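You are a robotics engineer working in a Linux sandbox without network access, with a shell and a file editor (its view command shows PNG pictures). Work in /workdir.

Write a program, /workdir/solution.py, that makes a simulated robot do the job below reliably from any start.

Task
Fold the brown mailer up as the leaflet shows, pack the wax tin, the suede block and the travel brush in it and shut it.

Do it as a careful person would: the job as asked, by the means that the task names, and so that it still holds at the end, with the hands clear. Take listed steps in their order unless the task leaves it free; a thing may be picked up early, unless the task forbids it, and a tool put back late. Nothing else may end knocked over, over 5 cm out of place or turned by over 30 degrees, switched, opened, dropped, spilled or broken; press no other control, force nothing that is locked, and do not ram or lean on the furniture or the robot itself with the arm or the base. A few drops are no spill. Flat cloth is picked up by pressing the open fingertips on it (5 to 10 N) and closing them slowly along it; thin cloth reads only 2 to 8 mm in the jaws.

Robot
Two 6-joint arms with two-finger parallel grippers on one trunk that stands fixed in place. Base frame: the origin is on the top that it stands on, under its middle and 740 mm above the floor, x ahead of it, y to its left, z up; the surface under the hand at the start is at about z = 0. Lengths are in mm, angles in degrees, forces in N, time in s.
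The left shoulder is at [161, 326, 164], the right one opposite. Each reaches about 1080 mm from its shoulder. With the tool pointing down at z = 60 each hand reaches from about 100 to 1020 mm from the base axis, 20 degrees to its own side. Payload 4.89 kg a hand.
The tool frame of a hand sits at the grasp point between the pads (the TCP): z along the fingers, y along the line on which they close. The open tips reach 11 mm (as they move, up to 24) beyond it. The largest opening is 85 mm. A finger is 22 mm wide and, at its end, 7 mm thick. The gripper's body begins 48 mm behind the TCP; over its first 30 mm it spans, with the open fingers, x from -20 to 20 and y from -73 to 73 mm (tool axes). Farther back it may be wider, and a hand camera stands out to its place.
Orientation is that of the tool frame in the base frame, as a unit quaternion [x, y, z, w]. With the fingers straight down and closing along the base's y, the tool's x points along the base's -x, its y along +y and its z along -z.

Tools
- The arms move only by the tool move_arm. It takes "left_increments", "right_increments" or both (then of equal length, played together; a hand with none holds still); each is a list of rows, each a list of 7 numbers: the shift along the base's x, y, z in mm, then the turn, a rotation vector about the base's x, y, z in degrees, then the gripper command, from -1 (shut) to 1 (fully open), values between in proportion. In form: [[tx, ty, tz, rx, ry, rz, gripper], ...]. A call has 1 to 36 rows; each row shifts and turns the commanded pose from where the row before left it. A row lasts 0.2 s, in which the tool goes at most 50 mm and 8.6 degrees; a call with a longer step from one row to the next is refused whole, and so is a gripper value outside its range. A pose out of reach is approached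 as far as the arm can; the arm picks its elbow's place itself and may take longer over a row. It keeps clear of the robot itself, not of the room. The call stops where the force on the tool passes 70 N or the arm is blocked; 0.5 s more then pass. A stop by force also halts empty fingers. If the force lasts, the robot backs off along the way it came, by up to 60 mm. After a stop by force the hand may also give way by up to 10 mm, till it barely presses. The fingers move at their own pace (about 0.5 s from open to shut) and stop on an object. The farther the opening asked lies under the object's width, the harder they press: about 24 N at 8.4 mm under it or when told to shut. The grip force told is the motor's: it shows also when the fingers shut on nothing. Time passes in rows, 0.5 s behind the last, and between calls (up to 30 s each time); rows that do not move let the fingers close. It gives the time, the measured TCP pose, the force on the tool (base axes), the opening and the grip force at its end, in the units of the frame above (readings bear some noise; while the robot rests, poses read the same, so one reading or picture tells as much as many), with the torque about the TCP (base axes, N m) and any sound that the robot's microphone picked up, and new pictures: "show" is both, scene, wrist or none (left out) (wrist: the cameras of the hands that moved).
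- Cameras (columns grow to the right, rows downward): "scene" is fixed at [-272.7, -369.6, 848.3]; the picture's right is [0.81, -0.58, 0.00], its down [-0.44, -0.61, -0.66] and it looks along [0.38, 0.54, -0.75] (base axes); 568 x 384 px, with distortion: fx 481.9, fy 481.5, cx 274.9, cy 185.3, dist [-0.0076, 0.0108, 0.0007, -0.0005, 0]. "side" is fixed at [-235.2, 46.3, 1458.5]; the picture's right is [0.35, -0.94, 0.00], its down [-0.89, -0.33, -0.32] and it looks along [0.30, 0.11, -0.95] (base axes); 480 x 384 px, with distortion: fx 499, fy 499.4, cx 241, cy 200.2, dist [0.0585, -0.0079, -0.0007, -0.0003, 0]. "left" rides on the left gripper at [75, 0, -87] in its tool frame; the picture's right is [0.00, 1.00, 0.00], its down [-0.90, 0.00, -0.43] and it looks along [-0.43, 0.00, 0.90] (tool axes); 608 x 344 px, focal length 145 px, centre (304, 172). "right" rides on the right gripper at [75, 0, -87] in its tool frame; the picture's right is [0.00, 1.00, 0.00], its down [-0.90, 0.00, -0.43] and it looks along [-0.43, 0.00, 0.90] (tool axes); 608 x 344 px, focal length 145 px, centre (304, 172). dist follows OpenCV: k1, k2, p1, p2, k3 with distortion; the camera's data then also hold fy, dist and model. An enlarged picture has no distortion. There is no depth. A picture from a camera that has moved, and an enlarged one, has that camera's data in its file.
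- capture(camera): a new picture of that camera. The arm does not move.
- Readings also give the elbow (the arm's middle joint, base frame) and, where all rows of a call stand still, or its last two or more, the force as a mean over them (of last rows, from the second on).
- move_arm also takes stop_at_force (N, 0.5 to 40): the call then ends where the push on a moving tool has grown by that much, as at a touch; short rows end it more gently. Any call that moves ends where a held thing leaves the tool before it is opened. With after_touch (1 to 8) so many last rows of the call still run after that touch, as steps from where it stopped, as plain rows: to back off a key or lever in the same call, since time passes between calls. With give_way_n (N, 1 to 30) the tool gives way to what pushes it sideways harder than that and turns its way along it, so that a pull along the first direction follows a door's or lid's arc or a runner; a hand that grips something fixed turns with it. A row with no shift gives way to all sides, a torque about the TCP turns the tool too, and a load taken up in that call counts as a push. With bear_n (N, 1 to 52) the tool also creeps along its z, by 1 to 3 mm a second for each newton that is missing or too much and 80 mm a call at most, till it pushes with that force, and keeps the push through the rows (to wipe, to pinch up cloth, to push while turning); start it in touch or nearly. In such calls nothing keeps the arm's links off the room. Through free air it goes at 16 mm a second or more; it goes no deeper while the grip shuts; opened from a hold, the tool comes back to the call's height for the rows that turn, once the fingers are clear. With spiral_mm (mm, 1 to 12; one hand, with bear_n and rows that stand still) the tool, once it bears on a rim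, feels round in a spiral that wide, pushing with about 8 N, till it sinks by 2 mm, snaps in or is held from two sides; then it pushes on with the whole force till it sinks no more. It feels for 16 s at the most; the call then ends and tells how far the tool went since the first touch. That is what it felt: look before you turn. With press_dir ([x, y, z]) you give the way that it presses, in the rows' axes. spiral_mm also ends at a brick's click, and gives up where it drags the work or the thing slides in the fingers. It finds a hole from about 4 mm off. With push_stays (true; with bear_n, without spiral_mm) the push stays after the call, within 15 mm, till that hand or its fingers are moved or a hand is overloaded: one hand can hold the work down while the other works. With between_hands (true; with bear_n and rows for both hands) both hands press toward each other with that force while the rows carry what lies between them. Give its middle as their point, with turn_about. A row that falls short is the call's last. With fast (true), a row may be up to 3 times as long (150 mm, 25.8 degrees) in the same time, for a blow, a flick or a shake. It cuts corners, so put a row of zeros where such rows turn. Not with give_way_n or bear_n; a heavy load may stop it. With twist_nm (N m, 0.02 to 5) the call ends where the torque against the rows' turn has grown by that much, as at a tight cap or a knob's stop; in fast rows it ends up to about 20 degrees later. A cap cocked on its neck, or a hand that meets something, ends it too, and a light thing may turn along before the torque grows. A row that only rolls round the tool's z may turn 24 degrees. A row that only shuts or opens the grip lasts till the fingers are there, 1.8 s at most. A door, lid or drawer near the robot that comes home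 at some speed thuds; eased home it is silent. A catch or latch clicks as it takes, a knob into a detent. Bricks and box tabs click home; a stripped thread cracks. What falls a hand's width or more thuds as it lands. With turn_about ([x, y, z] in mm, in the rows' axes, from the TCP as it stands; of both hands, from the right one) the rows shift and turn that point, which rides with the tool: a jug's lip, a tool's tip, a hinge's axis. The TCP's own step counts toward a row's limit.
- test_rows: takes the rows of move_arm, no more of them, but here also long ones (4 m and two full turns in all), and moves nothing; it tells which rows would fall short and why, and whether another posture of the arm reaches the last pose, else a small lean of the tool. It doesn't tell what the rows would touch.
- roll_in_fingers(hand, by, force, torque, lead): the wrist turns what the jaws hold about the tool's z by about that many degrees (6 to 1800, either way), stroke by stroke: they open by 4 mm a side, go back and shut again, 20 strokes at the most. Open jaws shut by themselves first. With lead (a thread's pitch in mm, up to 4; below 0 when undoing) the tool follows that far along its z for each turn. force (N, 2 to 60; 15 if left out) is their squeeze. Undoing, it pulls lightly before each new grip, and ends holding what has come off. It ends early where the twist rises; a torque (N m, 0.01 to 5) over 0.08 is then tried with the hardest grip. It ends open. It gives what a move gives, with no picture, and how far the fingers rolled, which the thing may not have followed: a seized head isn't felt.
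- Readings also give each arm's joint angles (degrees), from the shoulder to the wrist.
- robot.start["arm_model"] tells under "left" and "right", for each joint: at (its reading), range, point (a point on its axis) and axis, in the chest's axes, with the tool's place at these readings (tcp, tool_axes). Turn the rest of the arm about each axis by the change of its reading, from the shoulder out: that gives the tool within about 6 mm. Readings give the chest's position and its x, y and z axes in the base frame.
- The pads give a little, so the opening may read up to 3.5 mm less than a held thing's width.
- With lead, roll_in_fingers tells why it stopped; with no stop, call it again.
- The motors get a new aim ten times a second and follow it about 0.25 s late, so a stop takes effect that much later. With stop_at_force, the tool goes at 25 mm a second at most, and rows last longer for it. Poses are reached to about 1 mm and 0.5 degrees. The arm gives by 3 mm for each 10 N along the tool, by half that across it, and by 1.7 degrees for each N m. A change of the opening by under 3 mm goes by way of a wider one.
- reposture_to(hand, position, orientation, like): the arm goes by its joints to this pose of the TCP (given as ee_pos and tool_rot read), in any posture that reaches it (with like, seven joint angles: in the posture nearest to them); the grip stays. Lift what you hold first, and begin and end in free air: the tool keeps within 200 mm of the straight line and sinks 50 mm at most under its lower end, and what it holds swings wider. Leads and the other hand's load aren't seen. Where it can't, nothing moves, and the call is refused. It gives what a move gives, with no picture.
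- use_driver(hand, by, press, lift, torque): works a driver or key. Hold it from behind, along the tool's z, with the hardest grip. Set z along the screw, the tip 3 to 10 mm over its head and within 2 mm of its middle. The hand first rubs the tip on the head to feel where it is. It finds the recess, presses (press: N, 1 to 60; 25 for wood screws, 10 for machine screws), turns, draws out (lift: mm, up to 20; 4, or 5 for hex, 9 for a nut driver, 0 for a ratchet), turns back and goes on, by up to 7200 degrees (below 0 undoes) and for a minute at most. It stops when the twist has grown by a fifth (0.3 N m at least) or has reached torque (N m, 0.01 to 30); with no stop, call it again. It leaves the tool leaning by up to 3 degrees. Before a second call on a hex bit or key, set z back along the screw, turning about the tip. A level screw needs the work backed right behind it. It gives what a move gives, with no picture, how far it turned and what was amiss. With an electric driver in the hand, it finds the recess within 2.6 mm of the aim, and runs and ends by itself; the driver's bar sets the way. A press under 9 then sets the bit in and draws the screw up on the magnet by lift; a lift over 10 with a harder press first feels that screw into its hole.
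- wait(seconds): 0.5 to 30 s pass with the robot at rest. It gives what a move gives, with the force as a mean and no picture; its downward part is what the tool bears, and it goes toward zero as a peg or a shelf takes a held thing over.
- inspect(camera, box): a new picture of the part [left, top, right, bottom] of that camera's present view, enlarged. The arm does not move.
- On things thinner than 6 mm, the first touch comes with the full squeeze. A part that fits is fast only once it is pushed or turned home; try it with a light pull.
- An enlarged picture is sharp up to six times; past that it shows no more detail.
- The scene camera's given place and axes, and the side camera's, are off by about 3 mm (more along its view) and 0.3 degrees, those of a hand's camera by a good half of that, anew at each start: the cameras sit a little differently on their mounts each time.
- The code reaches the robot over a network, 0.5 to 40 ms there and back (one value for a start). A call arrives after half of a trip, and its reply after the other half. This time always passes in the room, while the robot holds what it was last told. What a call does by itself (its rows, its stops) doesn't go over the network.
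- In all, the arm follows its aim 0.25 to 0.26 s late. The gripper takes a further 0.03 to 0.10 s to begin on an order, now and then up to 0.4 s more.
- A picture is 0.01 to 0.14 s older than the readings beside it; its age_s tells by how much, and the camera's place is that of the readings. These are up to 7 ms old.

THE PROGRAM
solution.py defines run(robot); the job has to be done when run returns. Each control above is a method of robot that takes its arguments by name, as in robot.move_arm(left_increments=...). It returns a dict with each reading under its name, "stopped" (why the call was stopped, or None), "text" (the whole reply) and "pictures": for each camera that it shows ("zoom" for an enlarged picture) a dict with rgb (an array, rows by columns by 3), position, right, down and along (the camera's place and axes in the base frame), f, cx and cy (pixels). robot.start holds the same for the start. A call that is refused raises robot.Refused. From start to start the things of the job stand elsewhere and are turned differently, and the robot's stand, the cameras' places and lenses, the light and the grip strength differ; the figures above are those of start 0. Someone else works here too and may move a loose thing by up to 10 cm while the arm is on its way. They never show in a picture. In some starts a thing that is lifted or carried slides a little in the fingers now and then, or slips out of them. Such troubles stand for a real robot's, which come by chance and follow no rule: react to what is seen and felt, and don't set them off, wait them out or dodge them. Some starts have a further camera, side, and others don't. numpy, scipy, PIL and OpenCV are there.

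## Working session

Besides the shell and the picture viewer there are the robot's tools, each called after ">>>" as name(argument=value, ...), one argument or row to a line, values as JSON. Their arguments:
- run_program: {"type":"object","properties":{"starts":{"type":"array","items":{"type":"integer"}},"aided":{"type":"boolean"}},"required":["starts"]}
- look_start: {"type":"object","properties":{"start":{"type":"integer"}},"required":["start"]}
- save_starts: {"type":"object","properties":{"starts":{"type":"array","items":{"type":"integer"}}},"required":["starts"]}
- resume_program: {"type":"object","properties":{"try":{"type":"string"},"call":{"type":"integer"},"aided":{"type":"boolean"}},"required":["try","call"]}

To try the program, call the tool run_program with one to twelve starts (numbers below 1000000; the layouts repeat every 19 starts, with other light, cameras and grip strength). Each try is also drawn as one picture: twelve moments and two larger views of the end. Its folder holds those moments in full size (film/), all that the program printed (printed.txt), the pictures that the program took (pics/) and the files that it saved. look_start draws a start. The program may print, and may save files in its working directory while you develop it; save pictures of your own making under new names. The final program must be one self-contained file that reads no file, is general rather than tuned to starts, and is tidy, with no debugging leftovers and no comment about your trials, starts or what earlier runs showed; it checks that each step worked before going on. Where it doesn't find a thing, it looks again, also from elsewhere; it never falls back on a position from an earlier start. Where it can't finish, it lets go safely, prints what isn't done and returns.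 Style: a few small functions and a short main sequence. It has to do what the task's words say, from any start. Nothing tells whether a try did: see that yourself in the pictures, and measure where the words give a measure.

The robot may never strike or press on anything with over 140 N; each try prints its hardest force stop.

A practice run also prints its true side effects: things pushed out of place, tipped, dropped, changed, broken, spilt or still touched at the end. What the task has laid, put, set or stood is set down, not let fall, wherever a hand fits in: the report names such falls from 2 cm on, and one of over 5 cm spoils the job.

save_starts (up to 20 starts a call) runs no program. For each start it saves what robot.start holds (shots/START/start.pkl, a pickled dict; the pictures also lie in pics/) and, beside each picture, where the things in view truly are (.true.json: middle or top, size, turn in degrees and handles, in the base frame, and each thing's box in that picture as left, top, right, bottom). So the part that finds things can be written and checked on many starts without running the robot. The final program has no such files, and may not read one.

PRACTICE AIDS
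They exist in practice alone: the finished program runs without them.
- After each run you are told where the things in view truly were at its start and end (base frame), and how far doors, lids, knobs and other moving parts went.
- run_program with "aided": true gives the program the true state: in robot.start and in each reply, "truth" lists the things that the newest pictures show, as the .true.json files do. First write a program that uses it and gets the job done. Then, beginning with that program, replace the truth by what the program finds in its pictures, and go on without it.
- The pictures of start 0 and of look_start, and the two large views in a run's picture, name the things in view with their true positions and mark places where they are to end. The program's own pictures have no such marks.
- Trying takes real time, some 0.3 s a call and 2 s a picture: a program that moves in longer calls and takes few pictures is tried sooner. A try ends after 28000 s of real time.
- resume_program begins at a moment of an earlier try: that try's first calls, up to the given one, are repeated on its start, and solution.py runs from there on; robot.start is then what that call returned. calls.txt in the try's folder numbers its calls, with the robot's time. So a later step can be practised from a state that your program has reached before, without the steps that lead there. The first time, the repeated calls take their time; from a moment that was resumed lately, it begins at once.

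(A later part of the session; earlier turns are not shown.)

```bash
cd /workdir; ls; ls src exp loc; cat b.sh; cat src/a_motion.py
```

```text
__pycache__
b.sh
exp
geo.py
loc
pics
rect.py
runs
s2.pk
shots
solution.py
src
start0
v
v.png
exp:
dbg.py
e1.py
e2.py
e3.py
e4.py
e5.py
e6.py
e7.py
e8.py
e9.py
f1.py
f2.py
f3.py
f4.py
lib.py

loc:
base.py
kin.py
layouts.json
o1.py
o2.py
o3.py
o4.py
o5.py
o6.py
p1.py
p2.py
p3.py
prof.py
s1.pk
s2.pk
s3.pk
s4.pk
sim.py
t0.py
t1.py
v.png

src:
a_motion.py
c_fold.py
#!/bin/bash
cd /workdir; cat src/[a-y]_*.py exp/dbg.py "$@" > solution.py; python3 -m py_compile solution.py
import numpy as np
import cv2
from collections import namedtuple
from scipy.spatial.transform import Rotation

HANDS = {-1: "left", 1: "right"}
PAN_X, PAN_Y = 60.0, 420.0
CARD = 1.5


class Failed(Exception):
    """A step that could not be done."""


def vec(*values):
    return np.array(values, float)


def unit(degrees):
    return vec(np.cos(np.radians(degrees)), np.sin(np.radians(degrees)))


def spin(x=0.0, y=0.0, z=0.0):
    return Rotation.from_rotvec(np.radians([x, y, z]))


def tip_reach(opening):
    """How far the fingertips stand beyond the tool's centre point."""
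    return np.sqrt(57.5 ** 2 - (opening / 2 - 5.5) ** 2) - 33.1


def down(camera, lean_x=0.0, lean_y=0.0):
    """Fingers down, the camera toward that bearing, the wrist leaning toward +x and +y."""
    return spin(y=lean_x) * spin(x=-lean_y) * spin(z=camera) * spin(x=180)


# A waypoint: the point between the fingertips, the tool's turn, the opening, and mm per row to get there.
Way = namedtuple("Way", "tip turn opening pace", defaults=(None, None, 45.0))


class Arms:
    """Moves the hands (-1 left, 1 right) along waypoints given in a frame on the table."""

    def __init__(self, robot):
        self.robot, self.reading = robot, robot.start
        self.origin, self.axes = vec(0, 0, 0), spin()
        self.opening = {h: float(np.clip(self.read(h, "opening"), 0, 85)) for h in HANDS}
        self.aim = {h: self.measured(h) for h in HANDS}

    def read(self, hand, name):
        return np.array(self.reading[f"{HANDS[hand]}_{name}"], float)

    def measured(self, hand):
        return self.read(hand, "ee_pos"), Rotation.from_quat(self.read(hand, "tool_rot"))

    def set_frame(self, x, y, yaw):
        self.origin, self.axes = vec(x, y, self.origin[2]), spin(z=yaw)

    def force(self, hand):
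        return self.axes.inv().apply(self.read(hand, "ft_force"))

    def stretch_way(self, hand):
        """The level direction in which that arm stretches out."""
        reach = self.aim[hand][0][:2] - [PAN_X, -hand * PAN_Y]
        bearing = np.arctan2(reach[1], reach[0]) - hand * np.arcsin(min(1, 133 / np.linalg.norm(reach)))
        return self.axes.inv().apply([np.cos(bearing), np.sin(bearing), 0])[:2]

    def local(self, pose, opening):
        tip = pose[0] + pose[1].apply([0, 0, tip_reach(max(opening, 0))])
        return Way(self.axes.inv().apply(tip - self.origin), self.axes.inv() * pose[1], opening)

    def at(self, hand):
        return self.local(self.aim[hand], self.opening[hand])

    def felt(self, hand):
        return self.local(self.measured(hand), float(np.clip(self.read(hand, "opening"), 0, 85)))

    def trust_reading(self, *hands):
        """In free air, count from where the hand really is, which cancels the arm's sag."""
        for hand in hands:
            self.aim[hand] = self.measured(hand)

    def poses(self, hand, ways):
        """One tool pose and opening for each row along the waypoints."""
        here, out = self.at(hand), []
        for way in ways:
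            way = Way(*(old if new is None else new for old, new in zip(here, way)))
            shift, turn = np.subtract(way.tip, here.tip), (way.turn * here.turn.inv()).as_rotvec()
            sweep = np.degrees(np.linalg.norm(turn))
            count = max(np.linalg.norm(shift) / way.pace, sweep / min(8.0, way.pace), 1.0)
            for part in np.linspace(0, 1, int(np.ceil(count - 1e-6)) + 1)[1:]:
                opening = here.opening + part * (way.opening - here.opening)
                tool = self.axes * Rotation.from_rotvec(part * turn) * here.turn
                tip = self.origin + self.axes.apply(here.tip + part * shift)
                out.append((tip - tool.apply([0, 0, tip_reach(max(opening, 0))]), tool, opening))
            here = way
        return out

    def move(self, paths, **options):
        """Plays each hand's waypoints together; returns why the arms stopped early, if they did."""
        plans = {h: self.poses(h, ways) for h, ways in paths.items()}
        length = max(map(len, plans.values()))
        for first in range(0, length, 36):
            rows = {h: [] for h in plans}
            for hand, plan in plans.items():
                for i in range(first, min(first + 36, length)):
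                    place, tool, opening = plan[min(i, len(plan) - 1)]
                    turn = np.degrees((tool * self.aim[hand][1].inv()).as_rotvec())
                    grip = np.clip(opening / 42.5 - 1, -1, 1)
                    rows[hand].append([float(v) for v in (*(place - self.aim[hand][0]), *turn, grip)])
                    self.aim[hand], self.opening[hand] = (place, tool), opening
            self.reading = self.robot.move_arm(**{f"{HANDS[h]}_increments": r for h, r in rows.items()}, **options)
            if self.reading["stopped"]:
                self.trust_reading(*HANDS)
                return self.reading["stopped"]
        return None

    def go(self, hand, *ways, **options):
        return self.move({hand: ways}, **options)


def pause(seconds):
    return [Way(None)] * round(seconds / 0.2)
```

```bash
cd /workdir; cat src/c_fold.py; cat exp/dbg.py; cat exp/f3.py
```

```text
HINGE_X, HINGE_Y, WALL, LID, TUCK = 83.3, 48.7, 61.7, 94.9, 56.2
FINGER = 11.0


def outward(hand):
    return 90 - 90 * hand


def lowest(turn):
    """How far a corner of the shut fingertips lies under their middle."""
    return -min(turn.apply([[x, y, 0] for x in (-FINGER, FINGER) for y in (-7, 7)])[:, 2])


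def press(arms, hand, xy, turn, newtons=32.0):
    """Pins the card under the shut fingertips."""
    level = CARD + lowest(turn)
    arms.go(hand, Way(vec(*xy, level + 4), turn, 0))
    arms.trust_reading(hand)
    arms.go(hand, Way(vec(*xy, level - 1), turn, pace=2.5), Way(vec(*xy, level - newtons / 3), pace=5))
    bear(arms, hand, newtons)


def bear(arms, hand, newtons):
    """Brings a pressing hand to that force."""
    for _ in range(3):
        missing = newtons - arms.force(hand)[2]
        if abs(missing) < 5:
            return
        arms.go(hand, Way(arms.at(hand).tip - [0, 0, missing / 3], pace=4))


def swing(hinge, out, radius, angles, back, up, pace):
    """Fingertip waypoints round a crease that lies on the table."""
    return [Way(vec(*(hinge + out * (radius * unit(a)[0] + back)), up + radius * unit(a)[1]), pace=pace) for a in angles]


def catch_edge(arms, hand, hinge, out, length, turn):
    """Creases a flat flap up by its edge with the fingers' side; returns the waypoints that get under it."""
    beside, level, hold = hinge + out * (length + FINGER + 5), lowest(turn), arms.force(-hand)[2]
    arms.go(hand, Way(vec(*beside, level + 12), turn, 0))
    # Friction digs the tips in when they slide away from the shoulder, and lifts them the other way.
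    stretch, across = arms.stretch_way(hand), vec(out[1], -out[0])
    aslant = across * np.sign(across @ stretch) * np.clip(4 - 12 * out @ stretch, 0, 10)
    for deeper in (0, 0.6, 1.2):
        low = level - 1.2 - 2 * out @ stretch - deeper
        arms.go(hand, Way(vec(*(beside + aslant), level + 4)))
        arms.trust_reading(hand)
        arms.go(hand, Way(vec(*(beside + aslant), low), turn, pace=2))
        arms.go(hand, Way(vec(*(beside - (9 + deeper) * out), low), pace=3))
        edge = (arms.felt(hand).tip[:2] - hinge) @ out - length; say(arms, 'catch', ())
        bear(arms, -hand, hold)
        arms.go(hand, *swing(hinge, out, length - 4, (0, 3, 7, 12), edge, low + 0.6, 4)); say(arms, 'lift', ())
        if arms.force(hand)[:2] @ out > 2.2:
            arms.go(hand, *swing(hinge, out, length - 3.5, range(18, 61, 7), edge, level - 0.8, 8)); say(arms, 'up')
            again = swing(hinge, out, length, range(18, 44, 5), edge - 2.5, 3 - length * unit(18)[1], 8)
            return [Way(vec(*beside, 0.75 * length)), Way(vec(*beside, 3 + level), pace=25), *again]
        arms.go(hand, Way(vec(*beside, 15)))
    raise Failed("a flap would not lift")


def chain(wall, lid, hand_angle, stretch=0.0, **rest):
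    """The pinch on the tuck flap that gives the back wall and the lid's crease these angles."""
    y, z = vec(HINGE_Y, CARD / 2) + WALL * unit(wall) + (LID + stretch) * unit(wall + lid) + 28 * unit(hand_angle)
    return Way(vec(30, y, z), down(0, 0, 90 - hand_angle), **rest)


def along(way, distance, **changes):
    """The waypoint moved along its own fingers."""
    return way._replace(tip=way.tip + way.turn.apply([0, 0, distance]), **changes)


def blend(*corners, steps=4):
    """Evenly spaced values between tuples of numbers."""
    return [np.add(a, np.subtract(b, a) * k / steps) for a, b in zip(corners, corners[1:]) for k in range(1, steps + 1)]


def grab_tuck(arms):
    hinge, out = vec(30, HINGE_Y + WALL + LID), vec(0, 1)
    press(arms, -1, (15, 135), down(180, -10, -25)); say(arms, 'press', ())
    arms.go(1, *catch_edge(arms, 1, hinge, out, TUCK, down(90)), Way(vec(30, hinge[1] + 6, 25), pace=10)); say(arms, 'tuck')
    grip = chain(0, 0, 58, opening=34)
    arms.go(1, Way(vec(30, 262, 35), pace=25), Way(vec(30, 270, 70)), along(grip, -42))
    arms.trust_reading(1)
    arms.go(1, grip._replace(pace=15), Way(None, opening=0), *pause(0.4)); say(arms, 'pinch', ())
    arms.go(-1, Way(vec(15, 135, 40)))


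def fold_back_wall(arms):
    press(arms, -1, (0, -24), down(-90, -17, -15), 38); look(arms, 'press')
    ways = lambda *corners: [chain(*angles, pace=22) for angles in blend(*corners)]
    arms.go(1, *ways((0, 0, 58, 0), (25, 0, 65, 4), (60, 0, 85, 5), (100, 0, 115, 5.5))); say(arms, 'A')
    arms.go(1, *ways((100, 0, 115, 5), (60, 0, 78, 3), (20, 0, 56, 2))); say(arms, 'B')
    arms.go(1, *ways((20, 0, 56, 2), (55, -50, 58, 0), (110, -70, 75, 0), (153, -80, 90, 0))); say(arms, 'D')
    arms.go(1, *pause(7), *ways((153, -80, 90, 0), (90, -40, 90, 0)))
    arms.go(1, Way(None, opening=40), along(arms.at(1), -45, opening=40)); say(arms, 'free')
    arms.go(-1, Way(vec(0, -24, 20)))


def fold_front_wall(arms):
    hinge, out = vec(66, -HINGE_Y), vec(0, -1)
    press(arms, -1, (-30, 28), down(-90, -18, -3), 38)
    arms.go(1, Way(vec(120, 0, 190), None, 0), Way(vec(60, -110, 90), down(-90)))
    start = catch_edge(arms, 1, vec(54, -HINGE_Y), out, 61.3, down(-90))
    arms.go(1, *start, *swing(hinge, out, 45, (*range(45, 151, 15), 155), FINGER, CARD, 12)); say(arms, 'front')
    arms.go(1, *pause(7), *swing(hinge, out, 45, (120, 90, 70), 16, 5, 25), Way(vec(66, -95, 90))); say(arms, 'free')


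def hold_floor(arms, hand):
    """Pins the floor on that hand's side, from above the walls."""
    turn = down(outward(hand), 14 * hand)
    arms.go(hand, Way(vec(60 * hand, 0, 85), turn, 0))
    press(arms, hand, (42 * hand, 0), turn, 25); look(arms, 'hold')


def fold_ear(arms, hand, end):
    """Sweeps a front (-1) or back (1) ear nearly flat onto its wall, so that it springs back to square."""
    def way(out, into, z, lean_out, lean_y, swivel=0, pace=14):
        turn = down(-90 + hand * swivel, hand * lean_out, lean_y)
        return Way(vec(hand * (HINGE_X + out), end * (HINGE_Y - into), z), turn, 0, pace)

    if end > 0:
        start = [way(64, 10, 85, 6, 0, 90, 45), way(64, -20, 14, 12, 10, 90, 30), way(32, -18, 12, 28, 14, 90, 25)]
        sweep = [way(30, 14, 12, 26, 10, 90), way(16, 29, 33, 16, 0, 45)]
    else:
        start = [way(30, -26, 85, 2, -10, 0, 45), way(30, -20, 10, 2, -15, 0, 30)]
        sweep = [way(29, 11, 10, 9, -11, 20), way(15, 29, 33, 12, 4)]
    sweep += [way(-8, 32, 33, 10, 2 - 8 * end), way(-19, 26, 27, 5, -16 * end)]
    arms.go(hand, *start)
    arms.trust_reading(hand)
    arms.go(hand, *sweep, way(-26, 21, 12, 4, -16 * end, 0, 8), way(-27, 16, 12, 4, -16 * end, 0, 4)); say(arms, 'ear')
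    arms.go(hand, *pause(2), *sweep[:1:-1], way(16, 30, 33, 12, 4), way(30, 36, 85, 8, 0, 0, 45)); say(arms, 'free')


def roll_side(arms, hand):
    """Raises a side wall and rolls its inner wall over and down, ending with both between the jaws."""
    def fork(x, z, lean, opening, y, pace=15):
        middle = vec(x, z) + opening / 2 * unit(-lean)
        return Way(vec(hand * middle[0], y, middle[1]), down(-90, hand * lean, 12), opening, pace)

    turn, over = down(outward(hand), 0, 12), down(outward(-hand), -14 * hand, -4)
    arms.move({hand: [Way(arms.at(hand).tip * [1, 1, 0] + [0, 0, 85]), Way(vec(230 * hand, 22, 85), turn, 0)],
               -hand: [Way(arms.at(-hand).tip * [1, 1, 0] + [0, 0, 85]), *pause(0.6), Way(vec(122 * hand, -8, 85), over, 0)]})
    press(arms, -hand, (122 * hand, -8), over)
    catch_edge(arms, hand, vec(150 * hand, 22), vec(hand, 0), 63.3, turn)
    arms.move({hand: [Way(vec(230 * hand, 22, 50)), fork(232, 45, 12, 0, 28, 45)], -hand: [*pause(0.6), Way(vec(122 * hand, -8, 85))]})
    hold_floor(arms, -hand)
    arms.go(hand, fork(228, 6, 12, 0, 28, 25)); say(arms, 'under')
    path = ((228, 6, 12, 0, 28), (212, 8, 12, 0, 28), (175, 38, 18, 0, 20), (135, 66, 26, 0, 10), (100, 84, 34, 50, 0),
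            (72, 84, 40, 50, 0), (50, 76, 40, 50, 0), (46, 63, 25, 46, 0), (53, 36, 10, 35, 0), (74, 24, 0, 14, 0))
    arms.go(hand, *(fork(*p) for p in path[1:7])); say(arms, 'roll')
    arms.go(hand, *(fork(*p) for p in path[7:9])); say(arms, 'roll', ())
    arms.go(hand, fork(*path[9])); say(arms, 'roll')
    arms.go(hand, fork(83.5, 24, 0, 0, 0)); say(arms, 'pinch')
    arms.go(hand, fork(68.5, 24, 0, 30, 0), fork(68.5, 85, 0, 30, 0, 45)); say(arms, 'free')

np.set_printoptions(precision=1, suppress=True, linewidth=200)
SHORT={'front wall':'front','back wall':'back','lid':'lid','tuck flap':'tuck'}
for _s,_n in(('left','L'),('right','R')):
    SHORT.update({_s+' front ear':'fe'+_n,_s+' back ear':'be'+_n,_s+' lid wing':'w'+_n,_s+' outer wall':'o'+_n,_s+' wall top':'t'+_n,_s+' inner wall':'i'+_n})
def log(*a):
    with open('log.txt','a') as f: print(*a,file=f)
def things(r):
    t=r.get('truth') or []
    if isinstance(t,dict): t=t.get('things',t)
    return {x['name']:x for x in t}
def truth(A,cams=('scene','side')):
    T={}
    for c in cams:
        try: T.update(things(A.robot.capture(camera=c)))
        except A.robot.Refused: pass
    return T
def say(A,tag='',cams=('scene','side')):
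    T=truth(A,cams); m=T.get('brown mailer')
    o=f"{tag} t={A.reading['time']:.1f} "+(f"[{m['centre'][0]:.0f} {m['centre'][1]:.0f} {m['centre'][2]:.0f} {m['yaw']:.0f} {m['tilt']}] " if m else '')
    o+=' '.join(f"{SHORT[n[13:]]}={t['now']:.0f}" for n,t in T.items() if 'now' in t and abs(t['now'])>1.5)
    for h in HANDS:
        F=A.force(h); e=A.felt(h).tip-A.at(h).tip
        if F[2]>15 and np.linalg.norm(F[:2])<10: o+=f' |{HANDS[h][0]}{F[2]:.0f}'
        elif np.linalg.norm(F)>1.8: o+=f" |{HANDS[h][0]} F{F} e{e}"
        if 1<A.read(h,'opening')<84: o+=f" o{A.read(h,'opening')}"
    if A.reading['stopped']: o+=' STOP '+str(A.reading['stopped'])
    for line in A.reading.get('text','').split('\n'):
        if any(w in line for w in('sound','click','thud','short')): o+=' ~'+line[:150]
    log(o); return T
def reframe(A,T):
    m=T['brown mailer']; A.set_frame(m['centre'][0],m['centre'][1],m['yaw'])
def come_in(A):
    A.move({h:[Way(vec(*A.at(h).tip[:2],380),None,0)] for h in HANDS})
def look(A,tag):
    T=say(A,tag)
    if 'brown mailer' in T: reframe(A,T)
def run(robot):
    try: main(Arms(robot),robot)
    except Failed as e: log('FAILED',e)
def main(A,robot):
    reframe(A,things(robot.start))
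    come_in(A)
    A.move({-1:[Way(vec(-100,100,380),down(180)),Way(vec(15,135,60),down(180,-10,-25))],1:[Way(vec(150,200,380),down(0)),Way(vec(30,279,60),down(90))]})
    grab_tuck(A)
    A.set_frame(240,-10,-90); A.move({1:[chain(0,0,58,pace=20)],-1:[Way(vec(-62,-30,50),down(-90,-15,-15))]}); A.set_frame(240,-10,-90)
    fold_back_wall(A); fold_front_wall(A)
    A.go(-1,Way(vec(-45,15,85)))
    hold_floor(A,-1); fold_ear(A,1,-1); fold_ear(A,1,1)
    hold_floor(A,1); A.go(-1,Way(vec(-60,0,85))); fold_ear(A,-1,1); fold_ear(A,-1,-1)
    roll_side(A,-1); roll_side(A,1)
    A.move({h:[Way(vec(60*h,0,85)),Way(vec(130*h,0,160),down(-90))] for h in HANDS}); say(A,'end',('scene','side','left','right'))
```

```bash
cd /workdir; ls runs/018_start10 runs/018_start10/film runs/018_start10/pics | head -120; cat runs/018_start10/log.txt; tail -60 runs/018_start10/calls.txt | cut -c1-200
```

```text
runs/018_start10:
calls.txt
film
film.png
log.txt
pics
printed.txt
solution.py

runs/018_start10/film:
00_0s.png
01_17s.png
02_35s.png
03_48s.png
04_66s.png
05_79s.png
06_95s.png
07_112s.png
08_123s.png
09_132s.png
10_153s.png
11_178s.png

runs/018_start10/pics:
000_left.json
000_left.png
000_right.json
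000_right.png
000_scene.json
000_scene.png
000_side.json
000_side.png
014_scene.json
014_scene.png
015_side.json
015_side.png
017_scene.json
017_scene.png
018_side.json
018_side.png
028_scene.json
028_scene.png
029_side.json
029_side.png
031_scene.json
031_scene.png
032_side.json
032_side.png
034_scene.json
034_scene.png
035_side.json
035_side.png
037_scene.json
037_scene.png
038_side.json
038_side.png
043_scene.json
043_scene.png
044_side.json
044_side.png
058_scene.json
058_scene.png
059_side.json
059_side.png
061_scene.json
061_scene.png
062_side.json
062_side.png
066_scene.json
066_scene.png
067_side.json
067_side.png
073_scene.json
073_scene.png
074_side.json
074_side.png
077_scene.json
077_scene.png
078_side.json
078_side.png
080_scene.json
080_scene.png
081_side.json
081_side.png
085_scene.json
085_scene.png
086_side.json
086_side.png
088_scene.json
088_scene.png
089_side.json
089_side.png
096_scene.json
096_scene.png
097_side.json
097_side.png
101_scene.json
101_scene.png
102_side.json
102_side.png
104_scene.json
104_scene.png
105_side.json
105_side.png
108_scene.json
108_scene.png
109_side.json
109_side.png
111_scene.json
111_scene.png
112_side.json
112_side.png
press t=10.0  |l30
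catch t=13.9  |l30 |r F[-2.4  9.3  2. ] e[-0.   4.6  2.8]
lift t=15.4  |l30 |r F[-1.8  9.5 -0.4] e[0.2 3.9 2.4]
up t=17.4 [200 42 1 -90 0] tuck=58 |l30 |r F[1.4 7.1 7.6] e[0.1 3.1 3.5]
tuck t=21.0 [200 42 1 -90 0] tuck=100 |l30 |r F[-0.2  3.8 -0.6] e[0.5 1.5 0.4]
pinch t=27.9  |l30 |r F[-1.4 -1.3  0.1] e[-0.2 -0.6 -0.7] o1.9
press t=34.9 [241 -12 1 -90 0] tuck=58 |l36 o1.9
A t=39.6 [242 -13 2 -90 2] tuck=13 front=2 back=96 lid=4 |l38 |r F[-1.1  1.2 -4.6] e[-0.4  0.2 -3.6] o1.9
B t=43.4 [242 -13 1 -90 0] tuck=36 back=20 |l37 |r F[-2.  -4.  -1.5] e[-0.1 -0.8 -1.6] o1.9
D t=47.7 [241 -13 1 -90 0] tuck=18 back=148 lid=-75 beL=-19 beR=-19 |l37 |r F[-0.4  2.6 10. ] e[0.2 0.9 4.9] o1.9
free t=58.1 [241 -13 1 -90 0] back=82 tuck=41 beL=-13 lid=-40 beR=-13 |l36 o40.1
catch t=70.6  |l38 |r F[-2.3 -6.4  0.2] e[-0.4 -1.8  0.3]
lift t=72.2  |l39 |r F[ 3.9 -7.4 -0.3] e[ 0.7 -2.3 -1. ]
up t=74.1 [244 -14 1 -88 0] back=81 beL=-13 front=60 lid=-40 beR=-13 tuck=41 |l38 |r F[-1.4 -2.9  0.9] e[ 1.  -1.2  0.2]
front t=78.7 [244 -14 1 -88 0] back=81 feR=-19 front=148 beL=-13 feL=-19 beR=-13 lid=-40 |l38 |r F[ 0.7 -4.7 10.4] e[-0.6  0.2  3.3]
free t=88.1 [244 -14 1 -88 0] back=81 beL=-12 front=88 lid=-40 feL=-12 feR=-12 beR=-12 tuck=41 |l37
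hold t=94.7 [242 -13 1 -88 0] front=88 back=80 beL=-12 feR=-12 lid=-40 beR=-12 tuck=41 |l25
ear t=98.0 [251 -5 1 -83 0] front=90 back=78 beL=-12 beR=-12 lid=-41 |l F[-0.5 -0.4  4. ] e[ 0. -0. -0.] STOP stopped in row 6 (left hand): the force on the tool passed its limit at 70 N (the readings are from after the stop); the commanded pose is now the measured one
free t=102.4 [259 24 1 -71 0] front=88 back=75 feL=-12 beL=-12 lid=-41 beR=-12 |l F[-1.1 -0.1  2.5] e[0.2 0.1 0. ]
ear t=111.5 [251 41 1 -66 0] front=92 back=74 beR=-12 feL=-12 beL=-12 lid=-41 |l F[-1.9  3.   3.6] e[-0.1  0.7  0.4] |r F[ 6.6 -7.8 27.3] e[-0.6 -0.8  9.3]
free t=115.8 [251 41 1 -66 0] front=88 back=74 feL=-12 beR=-12 beL=-12 lid=-41 |l F[-3.6 -0.3  8.7] e[0.2 0.4 0.1]
hold t=124.7 [249 42 2 -65 1] front=93 feR=33 back=73 feL=-12 beR=-12 beL=-12 lid=-41 |l F[ 0.8 -0.5  1.9] e[-0.   0.   0.4] |r21
ear t=128.9 [249 42 2 -65 1] beL=-12 feR=33 front=92 beR=-12 |r22 ~left hand out of reach, approached as far as the arm can: row 1 (row 1: the arm would meet the robot's body; short by 11.0 mm and 3.0 degrees)
free t=131.8 [249 42 2 -65 1] beL=-12 feR=33 front=92 beR=-12 |r22 ~left hand out of reach, approached as far as the arm can: row 11 (row 11: the arm would meet the robot's body; short by 8.0 mm and 0.0 degrees)
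ear t=133.3 [249 42 2 -65 1] beL=-12 feR=33 front=92 beR=-12 |r22 ~left hand out of reach, approached as far as the arm can: row 1 (row 1: the arm would meet the robot's body; short by 12.0 mm and 7.0 degrees)
free t=136.5 [249 42 2 -65 1] feR=33 beL=-12 front=92 beR=-12 |r22 ~left hand out of reach, approached as far as the arm can: row 13 (row 13: the arm would meet the robot's body; short by 12.0 mm and 6.0 degrees)
catch t=156.7  |r F[-0.9  0.1  2. ] e[-0.  -0.1 -0. ]
lift t=160.5  |r26
catch t=167.4  |r27
lift t=169.3  |r28
catch t=175.7  |r26
lift t=177.6  |r26
FAILED a flap would not lift
65 94.8 s capture
66 96.3 s move_arm
67 98.0 s move_arm
68 98.0 s capture
69 98.1 s capture
70 102.4 s move_arm
71 102.4 s capture
72 102.5 s capture
73 106.6 s move_arm
74 111.5 s move_arm
75 111.6 s capture
76 111.6 s capture
77 115.8 s move_arm
78 115.8 s capture
79 115.8 s capture
80 118.8 s move_arm
81 119.7 s move_arm
82 123.0 s move_arm
83 123.9 s move_arm
84 124.7 s move_arm
85 124.7 s capture
86 124.7 s capture
87 125.9 s move_arm
88 128.2 s move_arm
89 128.9 s move_arm
90 129.0 s capture
91 129.0 s capture
92 131.8 s move_arm
93 131.8 s capture
94 131.8 s capture
95 132.6 s move_arm
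96 133.3 s move_arm
97 133.3 s capture
98 133.4 s capture
99 136.5 s move_arm
100 136.6 s capture
101 136.6 s capture
102 139.8 s move_arm
103 140.7 s move_arm
104 142.2 s move_arm
105 143.0 s move_arm
106 143.9 s move_arm
107 145.1 s move_arm
108 152.8 s move_arm
109 155.3 s move_arm
110 156.7 s move_arm
111 157.8 s move_arm
112 158.5 s move_arm
113 160.5 s move_arm
114 161.2 s move_arm
115 161.9 s move_arm
116 166.1 s move_arm
117 167.4 s move_arm
118 169.3 s move_arm
119 170.1 s move_arm
120 170.8 s move_arm
121 174.4 s move_arm
122 175.7 s move_arm
123 177.6 s move_arm
124 178.4 s move_arm
```

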